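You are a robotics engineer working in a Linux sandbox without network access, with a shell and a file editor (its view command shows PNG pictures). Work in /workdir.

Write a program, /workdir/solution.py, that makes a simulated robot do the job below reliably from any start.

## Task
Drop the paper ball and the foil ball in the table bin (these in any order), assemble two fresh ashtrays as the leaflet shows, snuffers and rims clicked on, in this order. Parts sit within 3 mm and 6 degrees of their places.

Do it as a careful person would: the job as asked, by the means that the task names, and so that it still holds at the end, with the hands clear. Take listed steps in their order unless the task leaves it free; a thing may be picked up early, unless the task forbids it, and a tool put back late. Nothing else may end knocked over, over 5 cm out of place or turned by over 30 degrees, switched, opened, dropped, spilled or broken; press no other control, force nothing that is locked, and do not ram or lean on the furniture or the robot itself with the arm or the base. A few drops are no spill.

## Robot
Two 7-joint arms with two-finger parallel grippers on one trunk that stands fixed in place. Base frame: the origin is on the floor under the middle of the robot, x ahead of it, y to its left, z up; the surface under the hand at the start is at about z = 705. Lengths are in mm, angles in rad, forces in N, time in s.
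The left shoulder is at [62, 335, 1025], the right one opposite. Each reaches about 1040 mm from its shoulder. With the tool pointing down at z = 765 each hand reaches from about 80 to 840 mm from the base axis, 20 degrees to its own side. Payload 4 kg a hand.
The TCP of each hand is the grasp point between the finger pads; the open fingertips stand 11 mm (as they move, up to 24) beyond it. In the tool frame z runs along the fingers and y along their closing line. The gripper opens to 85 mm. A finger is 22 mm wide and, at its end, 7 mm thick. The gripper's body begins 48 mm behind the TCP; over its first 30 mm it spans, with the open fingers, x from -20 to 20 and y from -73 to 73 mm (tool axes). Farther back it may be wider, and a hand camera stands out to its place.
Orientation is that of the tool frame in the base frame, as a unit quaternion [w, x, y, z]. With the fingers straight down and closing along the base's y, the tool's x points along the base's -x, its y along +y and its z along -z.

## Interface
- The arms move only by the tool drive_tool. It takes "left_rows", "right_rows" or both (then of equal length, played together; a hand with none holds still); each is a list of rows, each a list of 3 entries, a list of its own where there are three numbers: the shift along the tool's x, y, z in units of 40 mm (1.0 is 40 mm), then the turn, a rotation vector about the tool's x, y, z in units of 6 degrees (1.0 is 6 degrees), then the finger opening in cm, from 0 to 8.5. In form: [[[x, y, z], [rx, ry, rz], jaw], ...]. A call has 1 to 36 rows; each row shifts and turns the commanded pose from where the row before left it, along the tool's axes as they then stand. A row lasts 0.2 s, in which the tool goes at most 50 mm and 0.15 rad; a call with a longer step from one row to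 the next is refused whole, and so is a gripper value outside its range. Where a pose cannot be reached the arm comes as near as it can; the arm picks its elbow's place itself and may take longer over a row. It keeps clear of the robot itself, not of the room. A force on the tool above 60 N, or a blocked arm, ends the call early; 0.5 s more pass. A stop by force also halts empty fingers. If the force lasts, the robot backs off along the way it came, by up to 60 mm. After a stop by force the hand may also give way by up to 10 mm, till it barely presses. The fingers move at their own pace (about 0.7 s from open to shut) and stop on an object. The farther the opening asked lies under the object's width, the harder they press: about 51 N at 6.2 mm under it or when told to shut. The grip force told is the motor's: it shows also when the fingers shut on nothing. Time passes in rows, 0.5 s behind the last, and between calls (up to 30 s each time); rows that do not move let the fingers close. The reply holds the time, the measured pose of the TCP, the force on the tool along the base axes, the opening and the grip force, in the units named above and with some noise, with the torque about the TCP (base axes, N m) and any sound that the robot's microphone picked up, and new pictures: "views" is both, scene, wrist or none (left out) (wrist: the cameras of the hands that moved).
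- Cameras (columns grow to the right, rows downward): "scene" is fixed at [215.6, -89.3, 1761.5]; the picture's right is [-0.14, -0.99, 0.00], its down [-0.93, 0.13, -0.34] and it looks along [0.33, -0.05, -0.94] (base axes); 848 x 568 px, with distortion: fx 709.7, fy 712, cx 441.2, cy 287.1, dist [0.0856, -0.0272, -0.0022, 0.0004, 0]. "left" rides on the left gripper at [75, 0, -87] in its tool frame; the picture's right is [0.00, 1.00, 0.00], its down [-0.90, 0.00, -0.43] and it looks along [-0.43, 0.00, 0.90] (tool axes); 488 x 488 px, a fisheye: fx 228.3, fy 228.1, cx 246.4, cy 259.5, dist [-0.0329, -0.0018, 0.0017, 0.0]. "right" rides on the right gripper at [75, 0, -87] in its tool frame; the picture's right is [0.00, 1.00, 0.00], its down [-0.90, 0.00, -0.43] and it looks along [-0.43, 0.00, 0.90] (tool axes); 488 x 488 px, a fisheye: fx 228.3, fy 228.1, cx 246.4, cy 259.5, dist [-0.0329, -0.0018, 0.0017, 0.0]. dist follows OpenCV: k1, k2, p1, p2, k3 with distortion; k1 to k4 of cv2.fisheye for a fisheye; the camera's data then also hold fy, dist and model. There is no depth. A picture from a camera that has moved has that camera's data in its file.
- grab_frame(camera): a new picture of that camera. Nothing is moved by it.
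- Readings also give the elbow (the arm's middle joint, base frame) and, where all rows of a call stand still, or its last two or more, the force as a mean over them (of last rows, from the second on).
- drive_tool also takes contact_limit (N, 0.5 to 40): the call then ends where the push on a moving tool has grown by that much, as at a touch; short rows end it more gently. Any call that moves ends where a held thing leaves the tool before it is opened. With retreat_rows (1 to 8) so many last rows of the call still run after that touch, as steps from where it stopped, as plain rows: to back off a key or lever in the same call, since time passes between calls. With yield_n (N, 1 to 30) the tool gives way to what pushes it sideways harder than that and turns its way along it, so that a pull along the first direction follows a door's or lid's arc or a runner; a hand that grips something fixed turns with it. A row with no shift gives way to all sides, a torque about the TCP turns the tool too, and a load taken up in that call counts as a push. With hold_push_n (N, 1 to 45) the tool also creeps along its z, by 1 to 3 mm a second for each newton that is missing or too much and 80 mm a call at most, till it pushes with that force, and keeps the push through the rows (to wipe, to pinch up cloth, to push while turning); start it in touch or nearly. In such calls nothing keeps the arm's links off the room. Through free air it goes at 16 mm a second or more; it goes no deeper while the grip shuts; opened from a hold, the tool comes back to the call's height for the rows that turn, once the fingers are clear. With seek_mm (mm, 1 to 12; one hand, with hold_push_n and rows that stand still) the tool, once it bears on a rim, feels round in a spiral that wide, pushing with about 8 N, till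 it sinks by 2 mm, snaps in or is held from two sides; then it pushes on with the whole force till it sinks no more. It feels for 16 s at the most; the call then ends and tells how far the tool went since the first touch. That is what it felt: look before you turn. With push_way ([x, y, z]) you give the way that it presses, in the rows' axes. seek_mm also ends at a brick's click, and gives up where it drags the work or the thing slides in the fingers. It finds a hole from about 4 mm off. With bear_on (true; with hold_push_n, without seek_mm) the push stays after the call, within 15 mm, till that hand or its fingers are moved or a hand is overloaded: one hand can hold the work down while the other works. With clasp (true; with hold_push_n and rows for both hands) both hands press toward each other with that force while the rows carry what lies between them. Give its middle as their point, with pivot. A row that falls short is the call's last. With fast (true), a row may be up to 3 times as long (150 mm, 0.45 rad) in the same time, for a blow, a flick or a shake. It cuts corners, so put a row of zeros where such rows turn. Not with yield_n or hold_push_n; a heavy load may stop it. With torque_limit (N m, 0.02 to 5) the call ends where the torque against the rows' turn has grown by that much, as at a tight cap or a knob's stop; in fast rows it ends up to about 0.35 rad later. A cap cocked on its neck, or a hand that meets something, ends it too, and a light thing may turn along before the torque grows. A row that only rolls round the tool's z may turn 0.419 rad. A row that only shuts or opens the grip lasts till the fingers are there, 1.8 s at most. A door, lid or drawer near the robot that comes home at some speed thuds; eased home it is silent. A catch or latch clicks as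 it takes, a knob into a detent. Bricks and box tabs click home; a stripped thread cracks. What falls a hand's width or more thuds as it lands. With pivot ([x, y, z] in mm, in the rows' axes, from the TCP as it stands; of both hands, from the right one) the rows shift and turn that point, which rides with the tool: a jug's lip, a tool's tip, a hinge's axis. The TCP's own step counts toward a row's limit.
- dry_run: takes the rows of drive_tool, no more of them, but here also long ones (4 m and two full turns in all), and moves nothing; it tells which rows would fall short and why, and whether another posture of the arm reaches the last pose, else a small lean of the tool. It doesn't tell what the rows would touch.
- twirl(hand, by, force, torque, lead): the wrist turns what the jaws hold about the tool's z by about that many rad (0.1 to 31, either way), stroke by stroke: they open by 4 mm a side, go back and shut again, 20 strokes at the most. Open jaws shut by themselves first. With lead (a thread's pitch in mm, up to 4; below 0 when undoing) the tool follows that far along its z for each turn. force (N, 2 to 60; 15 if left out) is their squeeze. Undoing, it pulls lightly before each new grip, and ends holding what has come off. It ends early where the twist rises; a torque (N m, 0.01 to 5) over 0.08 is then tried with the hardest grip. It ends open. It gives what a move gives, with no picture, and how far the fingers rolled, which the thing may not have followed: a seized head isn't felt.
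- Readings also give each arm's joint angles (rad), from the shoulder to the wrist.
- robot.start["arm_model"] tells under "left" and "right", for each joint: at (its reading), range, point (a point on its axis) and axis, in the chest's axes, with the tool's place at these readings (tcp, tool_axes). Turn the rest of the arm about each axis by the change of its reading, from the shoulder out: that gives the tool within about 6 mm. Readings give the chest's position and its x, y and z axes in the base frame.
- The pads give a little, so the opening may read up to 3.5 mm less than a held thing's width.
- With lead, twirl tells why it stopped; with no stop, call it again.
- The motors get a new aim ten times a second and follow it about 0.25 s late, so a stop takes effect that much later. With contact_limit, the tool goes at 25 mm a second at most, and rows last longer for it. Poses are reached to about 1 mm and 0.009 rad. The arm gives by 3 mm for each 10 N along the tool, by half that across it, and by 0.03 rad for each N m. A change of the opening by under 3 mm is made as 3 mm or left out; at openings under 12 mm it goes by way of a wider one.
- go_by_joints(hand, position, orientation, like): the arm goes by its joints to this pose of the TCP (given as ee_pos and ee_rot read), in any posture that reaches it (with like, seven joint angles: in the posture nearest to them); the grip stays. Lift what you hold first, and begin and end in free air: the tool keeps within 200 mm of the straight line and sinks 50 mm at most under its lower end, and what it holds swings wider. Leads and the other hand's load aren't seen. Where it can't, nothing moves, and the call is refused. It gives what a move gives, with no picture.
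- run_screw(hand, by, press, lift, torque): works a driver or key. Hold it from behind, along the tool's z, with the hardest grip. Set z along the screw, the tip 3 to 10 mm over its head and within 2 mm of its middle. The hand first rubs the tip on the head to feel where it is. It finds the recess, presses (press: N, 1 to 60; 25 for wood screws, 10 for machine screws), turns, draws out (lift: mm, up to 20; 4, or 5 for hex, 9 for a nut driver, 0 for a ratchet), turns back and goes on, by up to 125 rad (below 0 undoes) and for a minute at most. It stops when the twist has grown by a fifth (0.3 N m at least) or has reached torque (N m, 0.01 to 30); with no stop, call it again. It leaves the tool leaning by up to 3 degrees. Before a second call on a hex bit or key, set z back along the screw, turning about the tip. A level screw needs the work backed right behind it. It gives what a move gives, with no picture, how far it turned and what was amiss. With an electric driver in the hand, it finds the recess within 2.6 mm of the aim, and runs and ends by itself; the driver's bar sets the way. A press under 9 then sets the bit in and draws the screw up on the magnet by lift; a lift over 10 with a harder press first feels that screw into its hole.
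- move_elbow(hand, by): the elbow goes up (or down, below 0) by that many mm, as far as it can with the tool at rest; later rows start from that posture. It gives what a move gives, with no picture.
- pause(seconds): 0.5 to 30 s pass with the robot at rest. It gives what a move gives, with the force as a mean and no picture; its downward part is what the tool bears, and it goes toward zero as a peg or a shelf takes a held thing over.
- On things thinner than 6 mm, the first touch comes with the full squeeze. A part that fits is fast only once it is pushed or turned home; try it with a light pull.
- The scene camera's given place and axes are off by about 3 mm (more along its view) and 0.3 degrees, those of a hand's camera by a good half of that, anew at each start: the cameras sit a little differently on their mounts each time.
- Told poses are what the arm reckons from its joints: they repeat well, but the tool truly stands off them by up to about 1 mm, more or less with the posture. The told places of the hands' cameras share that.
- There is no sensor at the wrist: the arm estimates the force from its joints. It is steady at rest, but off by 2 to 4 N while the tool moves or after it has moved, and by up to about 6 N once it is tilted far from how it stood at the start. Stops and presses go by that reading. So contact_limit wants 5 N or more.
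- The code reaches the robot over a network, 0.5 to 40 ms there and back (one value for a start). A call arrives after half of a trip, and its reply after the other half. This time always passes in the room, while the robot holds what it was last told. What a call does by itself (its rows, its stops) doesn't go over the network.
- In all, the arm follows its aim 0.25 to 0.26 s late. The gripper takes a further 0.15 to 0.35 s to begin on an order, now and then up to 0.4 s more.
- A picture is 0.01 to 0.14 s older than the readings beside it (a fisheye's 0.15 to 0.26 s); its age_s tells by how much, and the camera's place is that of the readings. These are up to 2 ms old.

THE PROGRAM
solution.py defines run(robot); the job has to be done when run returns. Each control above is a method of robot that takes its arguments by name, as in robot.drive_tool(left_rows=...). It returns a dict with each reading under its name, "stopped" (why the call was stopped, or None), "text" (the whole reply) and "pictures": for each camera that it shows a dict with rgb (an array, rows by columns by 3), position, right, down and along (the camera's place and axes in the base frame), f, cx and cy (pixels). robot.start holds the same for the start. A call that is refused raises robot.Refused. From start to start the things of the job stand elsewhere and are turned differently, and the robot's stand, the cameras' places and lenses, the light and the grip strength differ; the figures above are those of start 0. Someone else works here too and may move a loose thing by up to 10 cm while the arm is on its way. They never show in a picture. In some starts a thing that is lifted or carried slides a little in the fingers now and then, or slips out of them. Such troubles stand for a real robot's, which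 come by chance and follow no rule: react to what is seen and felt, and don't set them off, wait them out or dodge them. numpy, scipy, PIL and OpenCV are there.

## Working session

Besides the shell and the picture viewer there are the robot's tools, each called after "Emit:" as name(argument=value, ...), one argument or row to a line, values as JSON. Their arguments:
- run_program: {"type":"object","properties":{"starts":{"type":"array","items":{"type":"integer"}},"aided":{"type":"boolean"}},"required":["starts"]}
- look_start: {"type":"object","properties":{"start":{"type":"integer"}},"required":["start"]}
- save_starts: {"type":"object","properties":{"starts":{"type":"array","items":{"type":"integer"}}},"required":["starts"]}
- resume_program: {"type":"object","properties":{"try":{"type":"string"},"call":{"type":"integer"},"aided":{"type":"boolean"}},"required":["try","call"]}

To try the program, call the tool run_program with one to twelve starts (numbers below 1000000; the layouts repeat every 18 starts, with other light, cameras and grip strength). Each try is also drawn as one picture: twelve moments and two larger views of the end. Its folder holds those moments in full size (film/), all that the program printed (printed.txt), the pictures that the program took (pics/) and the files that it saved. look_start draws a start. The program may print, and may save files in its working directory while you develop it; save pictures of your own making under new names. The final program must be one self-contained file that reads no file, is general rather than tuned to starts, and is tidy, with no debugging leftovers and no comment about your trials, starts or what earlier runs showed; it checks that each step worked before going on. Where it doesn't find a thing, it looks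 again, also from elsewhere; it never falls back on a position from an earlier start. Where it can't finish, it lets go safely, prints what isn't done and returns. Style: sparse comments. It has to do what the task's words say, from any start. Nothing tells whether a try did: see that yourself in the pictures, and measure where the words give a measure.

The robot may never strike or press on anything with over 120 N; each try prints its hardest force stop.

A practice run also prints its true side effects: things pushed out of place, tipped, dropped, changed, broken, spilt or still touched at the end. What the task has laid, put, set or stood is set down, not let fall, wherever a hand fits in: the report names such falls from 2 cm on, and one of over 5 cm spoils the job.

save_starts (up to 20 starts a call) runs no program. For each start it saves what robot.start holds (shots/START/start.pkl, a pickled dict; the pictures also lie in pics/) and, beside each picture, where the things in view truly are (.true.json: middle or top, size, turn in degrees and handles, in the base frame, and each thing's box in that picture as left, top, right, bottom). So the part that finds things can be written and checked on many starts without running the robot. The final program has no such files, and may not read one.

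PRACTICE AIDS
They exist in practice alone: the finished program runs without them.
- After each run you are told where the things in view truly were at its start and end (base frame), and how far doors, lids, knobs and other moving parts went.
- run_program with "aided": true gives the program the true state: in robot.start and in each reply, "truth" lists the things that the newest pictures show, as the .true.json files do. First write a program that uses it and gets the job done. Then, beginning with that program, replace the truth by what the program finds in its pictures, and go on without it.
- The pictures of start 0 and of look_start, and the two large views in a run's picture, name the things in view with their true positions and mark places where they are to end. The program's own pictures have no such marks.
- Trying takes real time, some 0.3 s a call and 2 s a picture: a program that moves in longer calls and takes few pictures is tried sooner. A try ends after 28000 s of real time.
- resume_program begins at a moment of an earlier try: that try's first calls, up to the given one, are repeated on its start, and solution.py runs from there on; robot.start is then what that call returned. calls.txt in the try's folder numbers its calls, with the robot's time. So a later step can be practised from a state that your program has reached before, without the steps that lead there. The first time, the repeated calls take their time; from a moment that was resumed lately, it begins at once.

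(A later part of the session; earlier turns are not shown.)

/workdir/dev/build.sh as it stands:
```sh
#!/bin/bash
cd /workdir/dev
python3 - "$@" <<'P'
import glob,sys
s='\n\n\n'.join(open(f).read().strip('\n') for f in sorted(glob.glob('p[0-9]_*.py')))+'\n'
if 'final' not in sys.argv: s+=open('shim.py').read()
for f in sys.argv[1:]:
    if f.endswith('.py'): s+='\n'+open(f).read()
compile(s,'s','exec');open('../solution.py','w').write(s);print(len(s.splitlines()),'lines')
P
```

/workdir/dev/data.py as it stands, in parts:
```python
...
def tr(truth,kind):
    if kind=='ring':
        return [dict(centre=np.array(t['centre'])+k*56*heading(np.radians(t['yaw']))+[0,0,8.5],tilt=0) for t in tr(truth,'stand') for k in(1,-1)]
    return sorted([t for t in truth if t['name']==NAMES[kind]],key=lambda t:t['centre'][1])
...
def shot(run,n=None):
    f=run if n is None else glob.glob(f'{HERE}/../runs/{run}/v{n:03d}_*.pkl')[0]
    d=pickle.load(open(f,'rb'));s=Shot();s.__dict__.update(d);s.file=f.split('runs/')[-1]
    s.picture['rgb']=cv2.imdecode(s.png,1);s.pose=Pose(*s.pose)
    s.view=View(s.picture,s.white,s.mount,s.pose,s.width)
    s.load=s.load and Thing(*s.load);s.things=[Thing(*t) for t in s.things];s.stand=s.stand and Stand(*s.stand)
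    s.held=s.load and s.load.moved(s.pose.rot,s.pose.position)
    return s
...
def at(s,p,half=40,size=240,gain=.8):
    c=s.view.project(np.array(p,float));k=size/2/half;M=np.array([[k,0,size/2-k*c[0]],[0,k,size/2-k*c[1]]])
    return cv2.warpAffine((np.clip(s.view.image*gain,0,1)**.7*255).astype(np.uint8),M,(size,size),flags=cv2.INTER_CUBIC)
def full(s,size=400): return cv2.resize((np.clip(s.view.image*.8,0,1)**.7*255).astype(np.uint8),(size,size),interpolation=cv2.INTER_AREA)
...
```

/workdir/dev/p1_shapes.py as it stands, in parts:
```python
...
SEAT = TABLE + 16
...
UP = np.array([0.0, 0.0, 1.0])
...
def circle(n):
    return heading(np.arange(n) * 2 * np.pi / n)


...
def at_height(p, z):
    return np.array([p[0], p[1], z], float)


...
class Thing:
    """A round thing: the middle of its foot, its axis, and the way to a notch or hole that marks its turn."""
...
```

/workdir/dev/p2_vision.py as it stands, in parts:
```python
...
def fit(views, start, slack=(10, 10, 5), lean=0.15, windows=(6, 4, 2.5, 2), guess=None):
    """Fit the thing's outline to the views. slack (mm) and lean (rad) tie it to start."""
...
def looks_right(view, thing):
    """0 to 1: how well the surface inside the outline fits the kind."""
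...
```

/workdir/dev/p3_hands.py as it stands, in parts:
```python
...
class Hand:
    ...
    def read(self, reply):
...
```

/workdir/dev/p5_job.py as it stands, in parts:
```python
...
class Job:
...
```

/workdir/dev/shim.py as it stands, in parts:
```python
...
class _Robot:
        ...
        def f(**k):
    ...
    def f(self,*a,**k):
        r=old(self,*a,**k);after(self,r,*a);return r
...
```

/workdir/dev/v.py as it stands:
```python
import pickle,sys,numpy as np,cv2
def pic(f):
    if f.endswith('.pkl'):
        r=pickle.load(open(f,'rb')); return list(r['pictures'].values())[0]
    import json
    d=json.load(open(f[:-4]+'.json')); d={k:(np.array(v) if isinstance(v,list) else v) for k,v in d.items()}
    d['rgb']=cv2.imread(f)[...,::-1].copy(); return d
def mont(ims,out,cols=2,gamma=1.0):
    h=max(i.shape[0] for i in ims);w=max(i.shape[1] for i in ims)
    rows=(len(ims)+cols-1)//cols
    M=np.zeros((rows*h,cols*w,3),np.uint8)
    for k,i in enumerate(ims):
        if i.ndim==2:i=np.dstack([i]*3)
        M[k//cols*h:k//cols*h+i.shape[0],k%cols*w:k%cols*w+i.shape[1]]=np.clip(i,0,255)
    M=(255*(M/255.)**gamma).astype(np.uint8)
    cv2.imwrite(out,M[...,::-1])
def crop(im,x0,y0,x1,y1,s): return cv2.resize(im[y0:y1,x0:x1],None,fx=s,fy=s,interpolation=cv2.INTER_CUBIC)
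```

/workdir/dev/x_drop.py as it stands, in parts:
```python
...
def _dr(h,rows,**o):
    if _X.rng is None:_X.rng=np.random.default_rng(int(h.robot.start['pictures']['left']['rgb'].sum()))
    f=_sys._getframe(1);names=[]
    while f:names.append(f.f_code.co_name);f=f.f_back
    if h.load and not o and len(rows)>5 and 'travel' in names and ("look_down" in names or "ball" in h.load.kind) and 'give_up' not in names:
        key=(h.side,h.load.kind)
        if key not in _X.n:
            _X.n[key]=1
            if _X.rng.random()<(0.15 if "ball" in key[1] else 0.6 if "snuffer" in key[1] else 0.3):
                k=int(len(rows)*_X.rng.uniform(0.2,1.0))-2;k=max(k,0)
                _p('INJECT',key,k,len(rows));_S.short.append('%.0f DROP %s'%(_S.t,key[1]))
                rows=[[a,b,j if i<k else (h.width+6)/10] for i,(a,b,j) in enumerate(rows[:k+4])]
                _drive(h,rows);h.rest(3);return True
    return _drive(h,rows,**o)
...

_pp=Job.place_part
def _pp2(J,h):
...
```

```bash
cd /workdir/dev && python3 - <<'E'
s=open('x_drop.py').read()
s=s[:s.index('_pp=Job.place_part')].replace("0.6 if \"snuffer\" in key[1] else 0.3","0.45 if \"snuffer\" in key[1] else 0.4").replace("uniform(0.2,1.0)","uniform(0.3,1.15)")
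open('x_drop.py','w').write(s)
E
./build.sh x_drop.py; cat > check.py <<'E'
import sys,glob,pickle,numpy as np
for d in sorted(glob.glob('/workdir/runs/%s_*'%sys.argv[1])):
    print(d.split('/')[-1],[f.split('/')[-1] for f in glob.glob(d+'/*') if not f.endswith('.pkl')]);break
E
python3 check.py 021
```

```text
1624 lines
021_start120 ['log.txt', 'film', 'calls.txt', 'solution.py', 'printed.txt', 'pics', 'film.png']
```

Emit:
run_program(
  starts=[144,145,147,148,149,150,152,153,156,158,160,161],
  aided=true,
)

```text
start 144: the program ran to its end; ended at 689 s after 489 calls; force stops 0; side effects: none; picture: runs/022_start144/film.png
truly, at the start (base frame, mm): paper ball middle [677.0, -50.0, 720.0], turned -92.0 degrees; table bin middle [683.0, -288.0, 755.0], turned -87.0 degrees; foil ball middle [643.0, -178.0, 716.0], turned -17.0 degrees; ashtray stand middle [493.0, -90.0, 716.0], turned -81.0 degrees; steel dish middle [436.0, 141.0, 730.0], turned -92.0 degrees; black liner middle [577.0, 154.0, 731.0], turned 0.0 degrees; steel grate middle [558.0, 269.0, 720.0], turned -92.0 degrees; steel dish middle [440.0, -302.0, 730.0], turned -90.0 degrees; black liner middle [558.0, -302.0, 731.0], turned -90.0 degrees; steel grate middle [558.0, -434.0, 720.0], turned -90.0 degrees; brass snuffer middle [515.0, 87.0, 722.0], turned 88.0 degrees; notched rim middle [443.0, 273.0, 720.0], turned 178.0 degrees; brass snuffer middle [517.0, -513.0, 714.0], turned -4.0 degrees; notched rim middle [443.0, -434.0, 720.0], turned 180.0 degrees; green parts board middle [498.0, -368.0, 709.0], turned -90.0 degrees
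truly, at the end (base frame, mm): paper ball middle [675.0, -254.0, 718.0], turned -179.0 degrees; table bin middle [683.0, -288.0, 755.0], turned -87.0 degrees; foil ball middle [682.0, -302.0, 720.0], turned 89.0 degrees; ashtray stand middle [494.0, -90.0, 716.0], turned -81.0 degrees; steel dish middle [485.0, -35.0, 738.0], turned 177.0 degrees; black liner middle [486.0, -36.0, 743.0], turned -81.0 degrees; steel grate middle [486.0, -36.0, 748.0], turned 96.0 degrees; steel dish middle [503.0, -145.0, 738.0], turned -49.0 degrees; black liner middle [504.0, -145.0, 743.0], turned 65.0 degrees; steel grate middle [504.0, -145.0, 748.0], turned -81.0 degrees; brass snuffer middle [486.0, -36.0, 764.0], turned 28.0 degrees; notched rim middle [485.0, -35.0, 757.0], turned 160.0 degrees; brass snuffer middle [504.0, -145.0, 764.0], turned -62.0 degrees; notched rim middle [503.0, -145.0, 757.0], turned -80.0 degrees; green parts board middle [496.0, 205.0, 709.0], turned -92.0 degrees; green parts board middle [498.0, -368.0, 709.0], turned -90.0 degrees
205 DROP liner; 210 M liner slipped out; 326 DROP grate; 331 M grate slipped out; 484 DROP snuffer; 487 M snuffer slipped out

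start 145: the program ran to its end; ended at 748 s after 531 calls; force stops 0; side effects: none; picture: runs/022_start145/film.png
truly, at the start (base frame, mm): paper ball middle [755.0, -70.0, 720.0], turned -76.0 degrees; table bin middle [726.0, -280.0, 755.0], turned -86.0 degrees; foil ball middle [748.0, -127.0, 720.0], turned 45.0 degrees; ashtray stand middle [581.0, -104.0, 716.0], turned -87.0 degrees; steel dish middle [493.0, 85.0, 730.0], turned -15.0 degrees; black liner middle [608.0, 102.0, 731.0], turned -90.0 degrees; steel grate middle [633.0, 252.0, 720.0], turned 44.0 degrees; steel dish middle [483.0, -297.0, 730.0], turned -91.0 degrees; black liner middle [601.0, -299.0, 731.0], turned -91.0 degrees; steel grate middle [599.0, -431.0, 720.0], turned -91.0 degrees; brass snuffer middle [534.0, 201.0, 722.0], turned -15.0 degrees; notched rim middle [483.0, 292.0, 719.0], turned 174.0 degrees; brass snuffer middle [544.0, -364.0, 722.0], turned 179.0 degrees; notched rim middle [452.0, -430.0, 720.0], turned -158.0 degrees; green parts board middle [540.0, -364.0, 709.0], turned -91.0 degrees; green parts board middle [548.0, 168.0, 709.0], turned -90.0 degrees
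truly, at the end (base frame, mm): table bin middle [726.0, -280.0, 755.0], turned -86.0 degrees; ashtray stand middle [581.0, -104.0, 716.0], turned -87.0 degrees; steel dish middle [579.0, -49.0, 738.0], turned -87.0 degrees; black liner middle [579.0, -49.0, 743.0], turned -169.0 degrees; steel grate middle [579.0, -49.0, 748.0], turned -89.0 degrees; steel dish middle [584.0, -159.0, 738.0], turned -50.0 degrees; black liner middle [584.0, -160.0, 743.0], turned 81.0 degrees; steel grate middle [584.0, -160.0, 748.0], turned 93.0 degrees; brass snuffer middle [579.0, -49.0, 764.0], turned -7.0 degrees; notched rim middle [532.0, -52.0, 745.0], turned 27.0 degrees; brass snuffer middle [584.0, -160.0, 764.0], turned -90.0 degrees; notched rim middle [584.0, -159.0, 757.0], turned -88.0 degrees; green parts board middle [548.0, 168.0, 709.0], turned -90.0 degrees; green parts board middle [540.0, -364.0, 709.0], turned -91.0 degrees; ashtray middle [748.0, -497.0, 724.0], turned -166.0 degrees; sponge middle [750.0, 380.0, 721.0]
Stopped, as the rim was not found. Not done: the left rim.
175 DROP dish; 179 M dish slipped out; 227 DROP liner; 232 M liner slipped out; 352 turn grate; 415 M snuffer does not go into its place; 460 DROP snuffer; 463 M snuffer slipped out; 617 turn rim; 658 M rim slipped out

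start 147: the program ran to its end; ended at 585 s after 419 calls; force stops 0; side effects: none; picture: runs/022_start147/film.png
truly, at the start (base frame, mm): paper ball middle [575.0, -94.0, 720.0], turned -90.0 degrees; table bin middle [578.0, -280.0, 755.0], turned -85.0 degrees; foil ball middle [633.0, -186.0, 716.0], turned 102.0 degrees; ashtray stand middle [420.0, -97.0, 716.0], turned 81.0 degrees; steel dish middle [340.0, 102.0, 730.0], turned -90.0 degrees; black liner middle [509.0, 114.0, 731.0], turned 93.0 degrees; steel grate middle [453.0, 267.0, 720.0], turned -8.0 degrees; steel dish middle [313.0, -317.0, 730.0], turned -46.0 degrees; black liner middle [458.0, -302.0, 731.0], turned -90.0 degrees; steel grate middle [458.0, -434.0, 720.0], turned -90.0 degrees; brass snuffer middle [402.0, 168.0, 722.0], turned 180.0 degrees; notched rim middle [343.0, 234.0, 720.0], turned 180.0 degrees; brass snuffer middle [402.0, -368.0, 722.0], turned 180.0 degrees; notched rim middle [321.0, -479.0, 719.0], turned -128.0 degrees; paper tissue middle [625.0, 160.0, 706.0], its own corners [[709.0, 264.0, 706.0], [521.0, 244.0, 705.0], [541.0, 55.0, 706.0], [729.0, 75.0, 706.0]], 100% lying open; green parts board middle [398.0, 168.0, 709.0], turned -90.0 degrees
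truly, at the end (base frame, mm): paper ball middle [589.0, -297.0, 721.0], turned -23.0 degrees; table bin middle [578.0, -280.0, 755.0], turned -85.0 degrees; foil ball middle [566.0, -275.0, 720.0], turned 144.0 degrees; ashtray stand middle [420.0, -97.0, 716.0], turned 81.0 degrees; steel dish middle [430.0, -42.0, 738.0], turned -171.0 degrees; black liner middle [430.0, -42.0, 743.0], turned 11.0 degrees; steel grate middle [430.0, -43.0, 748.0], turned -100.0 degrees; steel dish middle [412.0, -152.0, 738.0], turned -27.0 degrees; black liner middle [413.0, -152.0, 743.0], turned -10.0 degrees; steel grate middle [413.0, -152.0, 748.0], turned 81.0 degrees; brass snuffer middle [430.0, -42.0, 764.0], turned 109.0 degrees; notched rim middle [430.0, -42.0, 757.0], turned 141.0 degrees; brass snuffer middle [413.0, -152.0, 764.0], turned -74.0 degrees; notched rim middle [412.0, -152.0, 757.0], turned 23.0 degrees; green parts board middle [398.0, -368.0, 709.0], turned -90.0 degrees; green parts board middle [398.0, 168.0, 709.0], turned -90.0 degrees
91 M foil ball slipped out; 280 M grate slipped out; 329 DROP grate; 333 M grate slipped out; 383 DROP snuffer; 387 M snuffer slipped out; 550 M rim does not go into its place

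start 148: the program ran to its end; ended at 658 s after 457 calls; force stops 0; side effects: none; picture: runs/022_start148/film.png
truly, at the start (base frame, mm): paper ball middle [744.0, 41.0, 720.0], turned -90.0 degrees; table bin middle [732.0, -162.0, 755.0], turned -91.0 degrees; foil ball middle [739.0, -30.0, 720.0], turned 25.0 degrees; ashtray stand middle [581.0, 8.0, 716.0], turned -93.0 degrees; steel dish middle [478.0, 212.0, 730.0], turned -90.0 degrees; black liner middle [624.0, 201.0, 731.0], turned -160.0 degrees; steel grate middle [648.0, 354.0, 719.0], turned -69.0 degrees; steel dish middle [490.0, -202.0, 730.0], turned -90.0 degrees; black liner middle [608.0, -202.0, 731.0], turned -90.0 degrees; steel grate middle [597.0, -390.0, 720.0], turned 85.0 degrees; brass snuffer middle [540.0, 278.0, 722.0], turned 180.0 degrees; notched rim middle [481.0, 344.0, 720.0], turned 180.0 degrees; brass snuffer middle [552.0, -268.0, 722.0], turned 180.0 degrees; notched rim middle [469.0, -372.0, 719.0], turned -180.0 degrees; green parts board middle [548.0, -268.0, 709.0], turned -90.0 degrees; green parts board middle [536.0, 278.0, 709.0], turned -90.0 degrees
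truly, at the end (base frame, mm): paper ball middle [715.0, -155.0, 720.0], turned 134.0 degrees; table bin middle [732.0, -162.0, 755.0], turned -91.0 degrees; foil ball middle [750.0, -162.0, 719.0], turned -55.0 degrees; ashtray stand middle [582.0, 8.0, 716.0], turned -93.0 degrees; black liner middle [585.0, 64.0, 743.0], turned 109.0 degrees; steel grate middle [585.0, 64.0, 748.0], turned 87.0 degrees; steel dish middle [580.0, -48.0, 738.0], turned -49.0 degrees; black liner middle [580.0, -47.0, 743.0], turned 0.0 degrees; steel grate middle [580.0, -48.0, 748.0], turned 86.0 degrees; brass snuffer middle [585.0, 64.0, 764.0], turned 54.0 degrees; notched rim middle [585.0, 63.0, 757.0], turned 146.0 degrees; brass snuffer middle [580.0, -47.0, 764.0], turned -90.0 degrees; notched rim middle [580.0, -48.0, 757.0], turned -92.0 degrees; green parts board middle [536.0, 278.0, 709.0], turned -90.0 degrees; green parts board middle [548.0, -268.0, 709.0], turned -90.0 degrees; ashtray middle [748.0, -397.0, 724.0], turned -166.0 degrees
147 DROP dish; 150 M dish slipped out; 204 DROP dish; 208 M dish slipped out; 360 DROP grate; 365 M grate slipped out; 464 DROP snuffer; 468 M snuffer slipped out; 607 DROP rim; 610 M rim slipped out

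start 149: the program ran to its end; ended at 665 s after 478 calls; force stops 0; side effects: none; picture: runs/022_start149/film.png
truly, at the start (base frame, mm): paper ball middle [742.0, -91.0, 720.0], turned -90.0 degrees; table bin middle [734.0, -298.0, 755.0], turned -88.0 degrees; foil ball middle [756.0, -136.0, 720.0], turned 127.0 degrees; ashtray stand middle [573.0, -100.0, 716.0], turned -90.0 degrees; steel dish middle [490.0, 102.0, 730.0], turned -90.0 degrees; black liner middle [641.0, 121.0, 731.0], turned 162.0 degrees; steel grate middle [608.0, 290.0, 720.0], turned -5.0 degrees; steel dish middle [493.0, -315.0, 730.0], turned 20.0 degrees; black liner middle [617.0, -271.0, 731.0], turned 86.0 degrees; steel grate middle [608.0, -434.0, 720.0], turned -90.0 degrees; brass snuffer middle [461.0, 174.0, 722.0], turned -117.0 degrees; notched rim middle [489.0, 263.0, 720.0], turned -160.0 degrees; brass snuffer middle [633.0, -358.0, 722.0], turned -22.0 degrees; notched rim middle [462.0, -496.0, 718.0], turned -123.0 degrees; green parts board middle [548.0, -368.0, 709.0], turned -90.0 degrees; green parts board middle [548.0, 168.0, 709.0], turned -90.0 degrees
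truly, at the end (base frame, mm): table bin middle [734.0, -298.0, 755.0], turned -88.0 degrees; ashtray stand middle [573.0, -100.0, 716.0], turned -90.0 degrees; steel dish middle [574.0, -44.0, 738.0], turned -161.0 degrees; black liner middle [575.0, -45.0, 743.0], turned 82.0 degrees; steel grate middle [575.0, -44.0, 748.0], turned -91.0 degrees; steel dish middle [574.0, -156.0, 738.0], turned 69.0 degrees; black liner middle [575.0, -155.0, 743.0], turned -156.0 degrees; steel grate middle [575.0, -155.0, 748.0], turned 91.0 degrees; brass snuffer middle [575.0, -45.0, 764.0], turned 128.0 degrees; notched rim middle [574.0, -44.0, 757.0], turned 152.0 degrees; brass snuffer middle [575.0, -155.0, 764.0], turned 92.0 degrees; notched rim middle [574.0, -156.0, 757.0], turned -90.0 degrees; green parts board middle [548.0, -368.0, 709.0], turned -90.0 degrees; green parts board middle [548.0, 168.0, 709.0], turned -90.0 degrees; ashtray middle [748.0, -497.0, 724.0], turned -166.0 degrees; sponge middle [750.0, 380.0, 721.0]
89 M foil ball was missed; 111 DROP foil ball; 116 M foil ball slipped out; 199 DROP dish; 203 M dish slipped out; 252 DROP liner; 256 M liner slipped out; 379 DROP grate; 383 M grate slipped out; 434 DROP snuffer; 438 M snuffer slipped out; 500 DROP snuffer; 505 M snuffer slipped out; 611 DROP rim; 615 M rim slipped out

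start 150: the program ran to its end; ended at 661 s after 451 calls; force stops 0; side effects: none; picture: runs/022_start150/film.png
truly, at the start (base frame, mm): paper ball middle [639.0, 36.0, 720.0], turned -97.0 degrees; table bin middle [638.0, -185.0, 755.0], turned -90.0 degrees; foil ball middle [576.0, -89.0, 716.0], turned -28.0 degrees; ashtray stand middle [448.0, 17.0, 716.0], turned -97.0 degrees; steel dish middle [394.0, 215.0, 730.0], turned -87.0 degrees; black liner middle [512.0, 221.0, 731.0], turned -87.0 degrees; steel grate middle [509.0, 394.0, 720.0], turned -63.0 degrees; steel dish middle [358.0, -186.0, 730.0], turned 99.0 degrees; black liner middle [508.0, -202.0, 731.0], turned -90.0 degrees; steel grate middle [508.0, -334.0, 720.0], turned -90.0 degrees; brass snuffer middle [376.0, 282.0, 722.0], turned -80.0 degrees; notched rim middle [388.0, 389.0, 720.0], turned -7.0 degrees; brass snuffer middle [368.0, -296.0, 722.0], turned 2.0 degrees; notched rim middle [392.0, -387.0, 720.0], turned 156.0 degrees; shallow used ashtray middle [636.0, 10.0, 717.0], turned -97.0 degrees; green parts board middle [449.0, 284.0, 709.0], turned -87.0 degrees
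truly, at the end (base frame, mm): paper ball middle [652.0, -214.0, 718.0], turned -173.0 degrees; table bin middle [638.0, -185.0, 755.0], turned -90.0 degrees; foil ball middle [638.0, -172.0, 720.0], turned -63.0 degrees; ashtray stand middle [448.0, 17.0, 716.0], turned -97.0 degrees; steel dish middle [455.0, 71.0, 738.0], turned 170.0 degrees; black liner middle [456.0, 71.0, 743.0], turned -177.0 degrees; steel grate middle [456.0, 71.0, 748.0], turned -98.0 degrees; steel dish middle [442.0, -38.0, 738.0], turned 108.0 degrees; black liner middle [442.0, -38.0, 743.0], turned 0.0 degrees; steel grate middle [441.0, -38.0, 748.0], turned 83.0 degrees; brass snuffer middle [456.0, 71.0, 764.0], turned -161.0 degrees; notched rim middle [455.0, 71.0, 757.0], turned 144.0 degrees; brass snuffer middle [442.0, -38.0, 764.0], turned 71.0 degrees; notched rim middle [442.0, -38.0, 757.0], turned -95.0 degrees; green parts board middle [448.0, -268.0, 709.0], turned -90.0 degrees; green parts board middle [449.0, 284.0, 709.0], turned -87.0 degrees
393 M snuffer slipped out; 576 DROP rim; 581 M rim slipped out; 612 M rim does not go into its place; 642 turn rim

start 152: the program ran to its end; ended at 588 s after 411 calls; force stops 0; side effects: none; picture: runs/022_start152/film.png
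truly, at the start (base frame, mm): paper ball middle [530.0, -97.0, 720.0], turned -91.0 degrees; table bin middle [588.0, -285.0, 755.0], turned -90.0 degrees; foil ball middle [505.0, -161.0, 720.0], turned -105.0 degrees; ashtray stand middle [379.0, -99.0, 716.0], turned -91.0 degrees; steel dish middle [340.0, 102.0, 730.0], turned -90.0 degrees; black liner middle [458.0, 102.0, 731.0], turned -90.0 degrees; steel grate middle [489.0, 213.0, 720.0], turned -143.0 degrees; steel dish middle [335.0, -285.0, 730.0], turned -15.0 degrees; black liner middle [458.0, -302.0, 731.0], turned -90.0 degrees; steel grate middle [458.0, -434.0, 720.0], turned -90.0 degrees; brass snuffer middle [402.0, 168.0, 722.0], turned 180.0 degrees; notched rim middle [343.0, 234.0, 720.0], turned 180.0 degrees; brass snuffer middle [402.0, -368.0, 722.0], turned 180.0 degrees; notched rim middle [343.0, -434.0, 720.0], turned 180.0 degrees; shallow used ashtray middle [530.0, -123.0, 717.0], turned -91.0 degrees; paper tissue middle [625.0, 160.0, 706.0], its own corners [[709.0, 264.0, 706.0], [521.0, 244.0, 705.0], [541.0, 55.0, 706.0], [729.0, 75.0, 706.0]], 100% lying open
truly, at the end (base frame, mm): table bin middle [670.0, -252.0, 755.0], turned -93.0 degrees; foil ball middle [688.0, -276.0, 719.0], turned 167.0 degrees; ashtray stand middle [379.0, -99.0, 716.0], turned -91.0 degrees; steel dish middle [380.0, -44.0, 738.0], turned -171.0 degrees; black liner middle [381.0, -44.0, 743.0], turned -161.0 degrees; steel grate middle [380.0, -45.0, 748.0], turned 88.0 degrees; steel dish middle [378.0, -154.0, 738.0], turned 64.0 degrees; black liner middle [379.0, -154.0, 743.0], turned 27.0 degrees; steel grate middle [378.0, -154.0, 748.0], turned 89.0 degrees; brass snuffer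 middle [381.0, -44.0, 764.0], turned 109.0 degrees; notched rim middle [380.0, -44.0, 757.0], turned 148.0 degrees; brass snuffer middle [379.0, -154.0, 764.0], turned -54.0 degrees; notched rim middle [378.0, -154.0, 757.0], turned -93.0 degrees; green parts board middle [398.0, -368.0, 709.0], turned -90.0 degrees; green parts board middle [398.0, 168.0, 709.0], turned -90.0 degrees; ashtray middle [598.0, -497.0, 724.0], turned -166.0 degrees
220 DROP liner; 224 M liner slipped out; 382 DROP snuffer; 387 M snuffer slipped out; 534 DROP rim; 538 M rim slipped out

start 153: the program ran to its end; ended at 573 s after 405 calls; force stops 0; side effects: none; picture: runs/022_start153/film.png
truly, at the start (base frame, mm): paper ball middle [723.0, -37.0, 720.0], turned -79.0 degrees; table bin middle [738.0, -235.0, 755.0], turned -90.0 degrees; foil ball middle [718.0, -93.0, 720.0], turned 50.0 degrees; ashtray stand middle [572.0, -44.0, 716.0], turned -94.0 degrees; steel dish middle [482.0, 148.0, 730.0], turned -89.0 degrees; black liner middle [618.0, 166.0, 731.0], turned 18.0 degrees; steel grate middle [650.0, 314.0, 719.0], turned -37.0 degrees; steel dish middle [490.0, -252.0, 730.0], turned -90.0 degrees; black liner middle [624.0, -226.0, 731.0], turned -79.0 degrees; steel grate middle [608.0, -384.0, 720.0], turned -90.0 degrees; brass snuffer middle [492.0, 221.0, 722.0], turned -100.0 degrees; notched rim middle [483.0, 319.0, 720.0], turned -81.0 degrees; brass snuffer middle [626.0, -301.0, 722.0], turned 150.0 degrees; notched rim middle [493.0, -384.0, 720.0], turned 180.0 degrees; green parts board middle [539.0, 215.0, 709.0], turned -89.0 degrees; green parts board middle [548.0, -318.0, 709.0], turned -90.0 degrees
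truly, at the end (base frame, mm): paper ball middle [742.0, -241.0, 720.0], turned -165.0 degrees; table bin middle [738.0, -235.0, 755.0], turned -90.0 degrees; foil ball middle [740.0, -266.0, 719.0], turned -125.0 degrees; ashtray stand middle [573.0, -44.0, 716.0], turned -94.0 degrees; steel dish middle [578.0, 11.0, 738.0], turned -131.0 degrees; black liner middle [578.0, 11.0, 743.0], turned -82.0 degrees; steel grate middle [578.0, 11.0, 748.0], turned -93.0 degrees; steel dish middle [569.0, -100.0, 738.0], turned -50.0 degrees; black liner middle [570.0, -100.0, 743.0], turned 12.0 degrees; steel grate middle [570.0, -100.0, 748.0], turned 87.0 degrees; brass snuffer middle [578.0, 11.0, 764.0], turned 169.0 degrees; notched rim middle [578.0, 11.0, 757.0], turned -92.0 degrees; brass snuffer middle [570.0, -100.0, 764.0], turned -121.0 degrees; notched rim middle [569.0, -100.0, 757.0], turned -95.0 degrees; green parts board middle [548.0, -318.0, 709.0], turned -90.0 degrees; green parts board middle [539.0, 215.0, 709.0], turned -89.0 degrees
176 DROP dish; 179 M dish slipped out; 261 DROP liner; 265 M liner slipped out; 354 M grate slipped out

start 156: the program ran to its end; ended at 613 s after 454 calls; force stops 0; side effects: none; picture: runs/022_start156/film.png
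truly, at the start (base frame, mm): paper ball middle [577.0, 14.0, 720.0], turned -77.0 degrees; table bin middle [631.0, -167.0, 755.0], turned -86.0 degrees; foil ball middle [565.0, -34.0, 720.0], turned 19.0 degrees; ashtray stand middle [428.0, -5.0, 716.0], turned -90.0 degrees; steel dish middle [390.0, 202.0, 730.0], turned -90.0 degrees; black liner middle [532.0, 221.0, 731.0], turned -31.0 degrees; steel grate middle [546.0, 355.0, 720.0], turned 61.0 degrees; steel dish middle [379.0, -224.0, 730.0], turned -87.0 degrees; black liner middle [491.0, -201.0, 731.0], turned -165.0 degrees; steel grate middle [498.0, -393.0, 720.0], turned 2.0 degrees; brass snuffer middle [452.0, 268.0, 722.0], turned 180.0 degrees; notched rim middle [402.0, 370.0, 720.0], turned 27.0 degrees; brass snuffer middle [533.0, -273.0, 722.0], turned 12.0 degrees; notched rim middle [371.0, -400.0, 719.0], turned 4.0 degrees; green parts board middle [441.0, -287.0, 709.0], turned -87.0 degrees; green parts board middle [448.0, 268.0, 709.0], turned -90.0 degrees
truly, at the end (base frame, mm): paper ball middle [628.0, -176.0, 720.0], turned -107.0 degrees; table bin middle [631.0, -167.0, 755.0], turned -86.0 degrees; foil ball middle [662.0, -179.0, 720.0], turned -141.0 degrees; ashtray stand middle [428.0, -5.0, 716.0], turned -90.0 degrees; steel dish middle [429.0, 50.0, 738.0], turned 171.0 degrees; black liner middle [429.0, 50.0, 743.0], turned -125.0 degrees; steel grate middle [429.0, 50.0, 748.0], turned -90.0 degrees; steel dish middle [429.0, -60.0, 738.0], turned -67.0 degrees; black liner middle [430.0, -60.0, 743.0], turned -50.0 degrees; steel grate middle [430.0, -61.0, 748.0], turned 90.0 degrees; brass snuffer middle [429.0, 50.0, 764.0], turned 75.0 degrees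; notched rim middle [429.0, 50.0, 757.0], turned -88.0 degrees; brass snuffer middle [430.0, -60.0, 764.0], turned 102.0 degrees; notched rim middle [429.0, -60.0, 757.0], turned 151.0 degrees; green parts board middle [441.0, -287.0, 709.0], turned -87.0 degrees; green parts board middle [448.0, 268.0, 709.0], turned -90.0 degrees
172 DROP dish; 176 M dish slipped out; 227 DROP liner; 232 M liner slipped out; 284 DROP liner; 288 M liner slipped out; 336 DROP grate; 341 M grate slipped out; 463 DROP snuffer; 467 M snuffer slipped out

start 158: the program ran to its end; ended at 627 s after 445 calls; force stops 0; side effects: none; picture: runs/022_start158/film.png
truly, at the start (base frame, mm): paper ball middle [752.0, -122.0, 720.0], turned -58.0 degrees; table bin middle [730.0, -309.0, 755.0], turned -89.0 degrees; foil ball middle [691.0, -120.0, 716.0], turned -163.0 degrees; ashtray stand middle [523.0, -109.0, 716.0], turned -90.0 degrees; steel dish middle [490.0, 102.0, 730.0], turned -90.0 degrees; black liner middle [662.0, 99.0, 730.0], turned 146.0 degrees; steel grate middle [640.0, 287.0, 720.0], turned -178.0 degrees; steel dish middle [486.0, -305.0, 730.0], turned -89.0 degrees; black liner middle [604.0, -304.0, 731.0], turned -89.0 degrees; steel grate middle [605.0, -436.0, 720.0], turned -89.0 degrees; brass snuffer middle [465.0, 175.0, 722.0], turned -46.0 degrees; notched rim middle [486.0, 300.0, 719.0], turned 15.0 degrees; brass snuffer middle [549.0, -371.0, 722.0], turned -179.0 degrees; notched rim middle [478.0, -468.0, 720.0], turned -26.0 degrees; green parts board middle [548.0, 168.0, 709.0], turned -90.0 degrees; green parts board middle [545.0, -371.0, 709.0], turned -89.0 degrees
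truly, at the end (base frame, mm): paper ball middle [718.0, -315.0, 721.0], turned -30.0 degrees; table bin middle [730.0, -309.0, 755.0], turned -89.0 degrees; foil ball middle [721.0, -281.0, 721.0], turned 144.0 degrees; ashtray stand middle [524.0, -109.0, 716.0], turned -90.0 degrees; steel dish middle [524.0, -54.0, 738.0], turned 179.0 degrees; black liner middle [524.0, -55.0, 743.0], turned 38.0 degrees; steel grate middle [524.0, -55.0, 748.0], turned 90.0 degrees; steel dish middle [525.0, -165.0, 738.0], turned -24.0 degrees; black liner middle [525.0, -165.0, 743.0], turned 2.0 degrees; steel grate middle [526.0, -165.0, 748.0], turned 91.0 degrees; brass snuffer middle [524.0, -55.0, 764.0], turned -127.0 degrees; notched rim middle [524.0, -54.0, 757.0], turned -88.0 degrees; brass snuffer middle [525.0, -165.0, 764.0], turned -89.0 degrees; notched rim middle [525.0, -165.0, 757.0], turned 33.0 degrees; green parts board middle [548.0, 168.0, 709.0], turned -90.0 degrees; green parts board middle [545.0, -371.0, 709.0], turned -89.0 degrees
116 M paper ball slipped out; 165 DROP dish; 169 M dish slipped out; 288 DROP liner; 292 M liner slipped out; 378 turn grate; 439 M snuffer does not go into its place; 571 DROP rim; 577 M rim slipped out

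start 160: the program ran to its end; ended at 566 s after 392 calls; force stops 0; side effects: none; picture: runs/022_start160/film.png
truly, at the start (base frame, mm): paper ball middle [629.0, 67.0, 720.0], turned -58.0 degrees; table bin middle [621.0, -132.0, 755.0], turned -88.0 degrees; foil ball middle [657.0, 23.0, 720.0], turned -58.0 degrees; ashtray stand middle [454.0, 46.0, 716.0], turned -96.0 degrees; steel dish middle [390.0, 252.0, 730.0], turned -90.0 degrees; black liner middle [508.0, 252.0, 731.0], turned -90.0 degrees; steel grate middle [554.0, 370.0, 720.0], turned 22.0 degrees; steel dish middle [367.0, -142.0, 730.0], turned 86.0 degrees; black liner middle [496.0, -153.0, 731.0], turned -91.0 degrees; steel grate middle [495.0, -285.0, 720.0], turned -91.0 degrees; brass snuffer middle [468.0, 349.0, 722.0], turned 49.0 degrees; notched rim middle [385.0, 435.0, 720.0], turned -178.0 degrees; brass snuffer middle [440.0, -219.0, 722.0], turned 179.0 degrees; notched rim middle [355.0, -313.0, 720.0], turned 33.0 degrees; green parts board middle [448.0, 318.0, 709.0], turned -90.0 degrees; green parts board middle [436.0, -219.0, 709.0], turned -91.0 degrees
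truly, at the end (base frame, mm): table bin middle [621.0, -132.0, 755.0], turned -88.0 degrees; ashtray stand middle [454.0, 46.0, 716.0], turned -97.0 degrees; steel dish middle [461.0, 101.0, 738.0], turned 150.0 degrees; black liner middle [461.0, 101.0, 743.0], turned 179.0 degrees; steel grate middle [461.0, 101.0, 748.0], turned -97.0 degrees; steel dish middle [447.0, -8.0, 738.0], turned 179.0 degrees; black liner middle [448.0, -7.0, 743.0], turned 23.0 degrees; steel grate middle [448.0, -7.0, 748.0], turned -97.0 degrees; brass snuffer middle [461.0, 101.0, 764.0], turned -89.0 degrees; notched rim middle [461.0, 101.0, 757.0], turned 25.0 degrees; brass snuffer middle [448.0, -7.0, 764.0], turned -101.0 degrees; notched rim middle [447.0, -8.0, 757.0], turned -97.0 degrees; green parts board middle [448.0, 318.0, 709.0], turned -90.0 degrees; green parts board middle [436.0, -219.0, 709.0], turned -91.0 degrees; ashtray middle [648.0, -347.0, 724.0], turned -166.0 degrees; sponge middle [650.0, 530.0, 721.0]
209 DROP liner; 213 M liner slipped out; 410 DROP snuffer; 414 M snuffer slipped out

start 161: the program ran to its end; ended at 618 s after 444 calls; force stops 0; side effects: none; picture: runs/022_start161/film.png
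truly, at the start (base frame, mm): paper ball middle [751.0, -42.0, 720.0], turned -61.0 degrees; table bin middle [729.0, -235.0, 755.0], turned -92.0 degrees; foil ball middle [777.0, -87.0, 720.0], turned -61.0 degrees; ashtray stand middle [557.0, -52.0, 716.0], turned -88.0 degrees; steel dish middle [474.0, 140.0, 730.0], turned 86.0 degrees; black liner middle [605.0, 137.0, 731.0], turned 154.0 degrees; steel grate middle [642.0, 289.0, 720.0], turned -88.0 degrees; steel dish middle [490.0, -252.0, 730.0], turned -90.0 degrees; black liner middle [608.0, -252.0, 731.0], turned -90.0 degrees; steel grate middle [608.0, -384.0, 720.0], turned -90.0 degrees; brass snuffer middle [583.0, 214.0, 722.0], turned -176.0 degrees; notched rim middle [454.0, 351.0, 718.0], turned 149.0 degrees; brass snuffer middle [506.0, -340.0, 722.0], turned 53.0 degrees; notched rim middle [493.0, -439.0, 720.0], turned -1.0 degrees; green parts board middle [548.0, -318.0, 709.0], turned -90.0 degrees; green parts board middle [536.0, 222.0, 709.0], turned -89.0 degrees
truly, at the end (base frame, mm): paper ball middle [721.0, -268.0, 720.0], turned -37.0 degrees; table bin middle [729.0, -235.0, 755.0], turned -92.0 degrees; foil ball middle [753.0, -241.0, 720.0], turned 75.0 degrees; ashtray stand middle [557.0, -52.0, 716.0], turned -88.0 degrees; steel dish middle [556.0, 4.0, 738.0], turned -13.0 degrees; black liner middle [557.0, 4.0, 743.0], turned 74.0 degrees; steel grate middle [556.0, 4.0, 748.0], turned 94.0 degrees; steel dish middle [560.0, -107.0, 738.0], turned 20.0 degrees; black liner middle [561.0, -107.0, 743.0], turned -6.0 degrees; steel grate middle [560.0, -107.0, 748.0], turned -89.0 degrees; brass snuffer middle [557.0, 4.0, 764.0], turned 46.0 degrees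; notched rim middle [556.0, 4.0, 757.0], turned 33.0 degrees; brass snuffer middle [561.0, -107.0, 764.0], turned 143.0 degrees; notched rim middle [560.0, -107.0, 757.0], turned 149.0 degrees; green parts board middle [536.0, 222.0, 709.0], turned -89.0 degrees; green parts board middle [548.0, -318.0, 709.0], turned -90.0 degrees
314 DROP grate; 321 M grate slipped out; 369 turn grate; 428 DROP snuffer; 433 M snuffer slipped out; 499 M rim slipped out; 569 M rim slipped out
```

```bash
cd /workdir/runs && awk '$1>=636' 022_start145/log.txt | cut -c1-170 | head -30; cd ../dev; cat binview.py; python3 - <<'E'
from data import *
fs=sorted(glob.glob('../runs/022_start145/v*.pkl'))
S=[shot(f) for f in fs];S=[s for s in S if s.t>658][:4]
print([ (s.file,tr(s.truth,'rim')) for s in S[:1]])
mont([full(s,440) for s in S[:2]]+[at(s,[550,-50,745],100,440) for s in S[:2]],'../view/a.png',2)
E
```

```text
 638.8 c447  look 74 locate left [481.8 292.1 893.9] yaw 0 twist 0.13 [ 0.1  0.5  0.   2.2 -0.   0.5 -0.1]
 638.8 c447 located rim [483.  292.1 719.1] tilt 9.0 sc 0.97 ERR [-0.   0.1  0.1] true tilt 8 yaw 174.0
 642.5 c450  look 75 pick_part left [553.8 342.  868.2] yaw 50 twist 1.01 [ 0.1  0.7  0.1  1.9 -0.4  0.6 -0.5]
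 642.5 c450 measured rim [483.  292.1 718.9] tilt 8.1 sc 0.83 yaw 52.7 ERR [-0.   0.1 -0.1] true tilt 8 yaw 174.0
 647.9 c454  feel False [510.  272.1 745.6] left [-0.5  0.3  0.6] F [-0.6  1.2 -0.2] None
 649.6 c455  grip 10.0 20.4 42.4
 650.3 c456  choose place_part cost 15.9 [541.1 -46.9 780.7] [ -0.    0.    0.  -90.3]
 655.8 c459  look 76 place_part left [578.7 -35.2 902.7] yaw -90 twist -1.05 [ 0.3  0.9 -0.3  1.2  0.3  1.   0.9]
 655.8 c459 load [  0.   36.9 -30.7] [-0.6 -0. ] rim [615.2  38.2 788.9] tilt 0.7 sc 0.69 yaw -87.4 ERR [ 0.2  0.2 -0.1] true tilt 1 yaw 33.0
 655.8 c459 seat [578.6 -48.2 721.1] loadx 37 [ 0.8 -0.8  0.1] angle -87.5
 657.7 c460 MISHAP the rim slipped out
 658.0 c461 STOP stopped in row 1 (left hand): the held thing left the tool; the commanded pose is now the measured one
 663.1 c465  look 77 finish_part left [576.6 -46.3 903.4] yaw -50 twist -0.27 [ 0.5  0.8 -0.2  1.4  0.2  1.   0.2]
 663.1 c465 seated None
 665.4 c468  look 78 locate left [578.4 -46.5 892.7] yaw -50 twist -0.26 [ 0.5  0.9 -0.2  1.4  0.2  0.9  0.2]
 668.2 c471  look 79 locate left [499.1 -12.  959.3] yaw -50 twist -0.23 [ 0.5  0.6 -0.2  1.6  0.1  0.9  0.1]
 671.2 c474  look 80 locate left [619.9 -11.7 958.3] yaw -50 twist -0.36 [ 0.4  0.8 -0.2  1.2  0.1  1.1  0.3]
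 674.8 c477  look 81 locate left [499.4 136.8 958.6] yaw -40 twist -0.32 [ 0.2  0.5 -0.2  1.9  0.1  0.8  0.2]
 677.7 c480  look 82 locate left [619.1 137.5 959. ] yaw -30 twist -0.21 [ 0.2  0.7 -0.1  1.5  0.1  1.   0.2]
 681.5 c483  look 83 locate left [ 501.  -152.2  957.1] yaw -40 twist 0.16 [ 0.8  0.8 -0.1  1.2  0.1  1.1 -0.2]
 684.5 c486  look 84 locate left [ 619.4 -151.5  959.7] yaw -40 twist 0.03 [ 0.7  1.  -0.1  0.8  0.1  1.4 -0.1]
 687.8 c489  look 85 locate left [739.4 -12.8 959.4] yaw -30 twist -0.06 [ 0.4  1.1 -0.1  0.6  0.1  1.4  0. ]
 691.0 c492  look 86 locate left [739.5 137.7 959.5] yaw -30 twist -0.27 [ 0.2  0.9 -0.1  1.   0.1  1.2  0.2]
 694.9 c495  look 87 locate left [ 739.  -151.8  956.2] yaw -30 twist 0.11 [ 0.6  1.1 -0.1  0.8  0.1  0.8 -0.1]
 699.7 c498  look 88 locate left [499.4 287.9 957. ] yaw -20 twist -0.29 [-0.   0.4 -0.1  2.   0.1  0.7  0.3]
 702.6 c501  look 89 locate left [619.7 288.5 958.1] yaw -20 twist -0.30 [-0.   0.6 -0.1  1.6  0.1  0.9  0.3]
 707.6 c504  look 90 locate left [ 499.  -291.9  955.4] yaw -40 twist 0.30 [ 0.9  1.  -0.1  0.8  0.1  1.1 -0.3]
 712.3 c507  look 91 locate left [839.9 -13.2 956.9] yaw -40 twist -0.31 [ 0.3  1.2 -0.2  0.6  0.2  0.9  0.3]
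 716.6 c510  look 92 locate left [ 618.9 -290.9  959.3] yaw -40 twist 0.16 [ 0.8  1.1 -0.1  0.8  0.1  0.8 -0.2]
 722.7 c513  look 93 locate left [837.5 138.4 955.8] yaw -30 twist -0.30 [ 0.2  1.1 -0.1  0.8  0.1  1.   0.3]
import json,glob,sys,numpy as np,cv2
from v import mont
def binview(run,xy):
    best=None
    for f in sorted(glob.glob(f'../runs/{run}/pics/*_right.json')):
        d=json.load(open(f));p=np.array(d['position'])
        if np.hypot(*(p[:2]-xy))<30: best=f,d
    f,d=best;im=cv2.imread(f[:-5]+'.png')[...,::-1]
    q=np.array([d['right'],d['down'],d['along']])@(np.array([*xy,730])-d['position']);r=np.hypot(*q[:2]);t=np.arctan2(r,q[2])
    c=np.array([d['cx'],d['cy']])+228*t*q[:2]/r;k=1.3
    im=cv2.warpAffine(np.ascontiguousarray(im),np.array([[k,0,150-k*c[0]],[0,k,150-k*c[1]]]),(300,300))
    return ((im/255.)**.6*255).astype(np.uint8)
if __name__=='__main__':
    a=sys.argv[1:];mont([binview(a[i],np.array([float(a[i+1]),float(a[i+2])])) for i in range(0,len(a),3)],'../view/b.png',4)
[('022_start145/v077_finish_part.pkl', [{'name': 'notched rim', 'centre': [584.0, -159.0, 757.0], 'size': [95.0, 95.0, 15.0], 'yaw': -88.0, 'tilt': 0, 'foot_top_z': [749.0, 764.0]}, {'name': 'notched rim', 'centre': [532.0, -52.0, 745.0], 'size': [95.0, 95.0, 15.0], 'yaw': 27.0, 'tilt': 48, 'foot_top_z': [697.0, 794.0]}])]
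```

View /workdir/view/a.png

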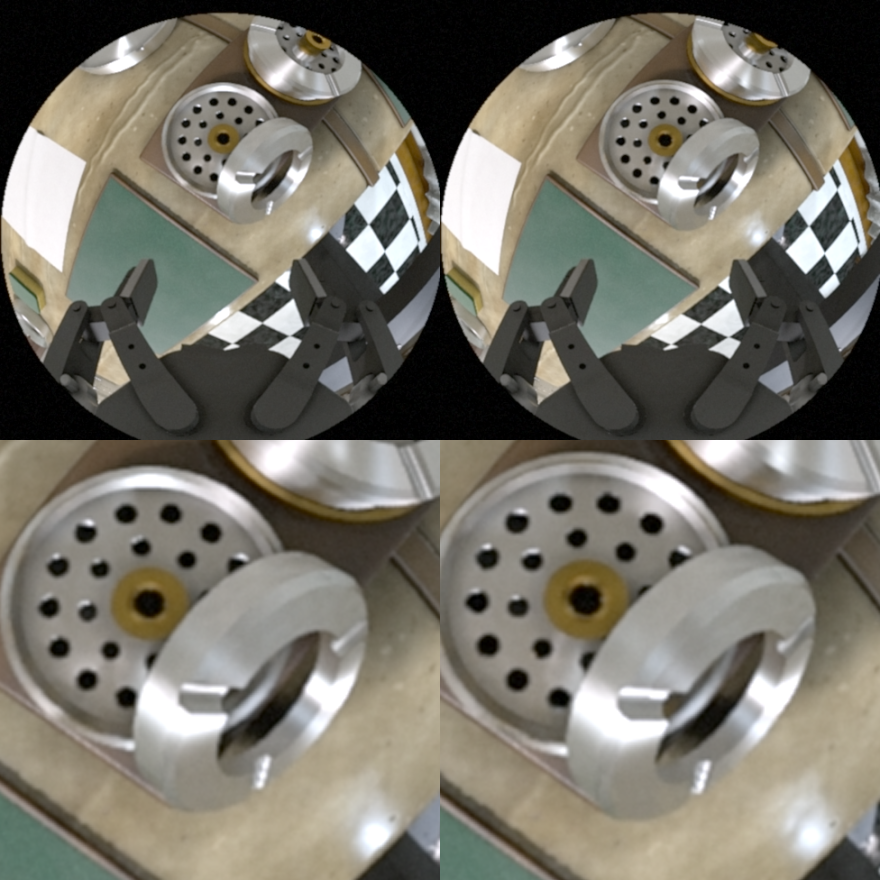

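```bash
cd /workdir/dev && mkdir -p bak2 && cp p?_*.py bak2/ && cat > t_ask.py <<'E'
from data import *
def askew(view,kind,seat):
    found=[]
    for way,(off,z,tilt) in product(circle(24),POSES):
        axis=UP*np.cos(tilt)+way*np.sin(tilt)
        start=Thing(kind,at_height(seat,SEAT+z)+off*way,axis)
        t=fit([view],start,(10,10,6),.15,(12,7))
        if t.score>.15:
            t=fit([view],t,(10,10,6),.15)
            t.e=t.score;t.score*=looks_right(view,t);found.append(t)
    return sorted(found,key=lambda t:-t.score)
POSES=[(8,18,-.45),(15,34,-.1),(30,36,0),(25,40,.25),(40,30,.55),(45,18,.85),(58,16,.7),(72,12,.55),(80,0,.3)]
if __name__=='__main__':
  for n in (77,78,79):
    s=shot('022_start145',n);t0=time.time()
    F=askew(s.view,'rim',s.stand.rings[0].foot);print(len(F),time.time()-t0)
    for t in F[:6]:print(t.middle,t.axis,'%.0f %.2f %.2f'%(t.tilt,t.e,t.score))
E
python3 t_ask.py
```

```text
84 1.686821460723877
[531.34 -52.09 745.14] [-0.73 -0.05  0.68] 47 0.74 0.69
[531.34 -52.08 745.17] [-0.73 -0.05  0.68] 47 0.74 0.69
[531.26 -52.17 744.88] [-0.73 -0.05  0.68] 47 0.74 0.68
[579.21 -48.84 738.39] [ 0.09 -0.01  1.  ] 5 0.49 0.37
[579.39 -48.23 738.69] [0.11 0.04 0.99] 7 0.49 0.37
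[579.5  -48.61 738.54] [0.12 0.01 0.99] 7 0.49 0.37
71 1.5621471405029297
[531.41 -51.92 745.46] [-0.73 -0.05  0.68] 47 0.72 0.63
[526.52 -58.94 727.47] [-0.67 -0.09  0.73] 43 0.47 0.44
[579.54 -48.09 739.71] [0.13 0.03 0.99] 8 0.47 0.37
[578.16 -48.51 738.99] [-0.01  0.01  1.  ] 1 0.48 0.37
[579.53 -47.87 739.97] [0.14 0.05 0.99] 8 0.47 0.37
[580.32 -48.57 739.77] [ 0.18 -0.01  0.98] 10 0.46 0.37
148 2.1626009941101074
[532.38 -52.31 744.91] [-0.74 -0.05  0.67] 48 0.80 0.84
[532.38 -52.31 744.91] [-0.74 -0.05  0.67] 48 0.80 0.84
[532.38 -52.31 744.9 ] [-0.74 -0.05  0.67] 48 0.79 0.83
[581.55 -51.17 737.85] [-0.05 -0.04  1.  ] 4 0.53 0.46
[581.19 -51.16 738.19] [-0.06 -0.05  1.  ] 5 0.53 0.46
[581.59 -51.17 737.74] [-0.05 -0.04  1.  ] 4 0.53 0.45
```

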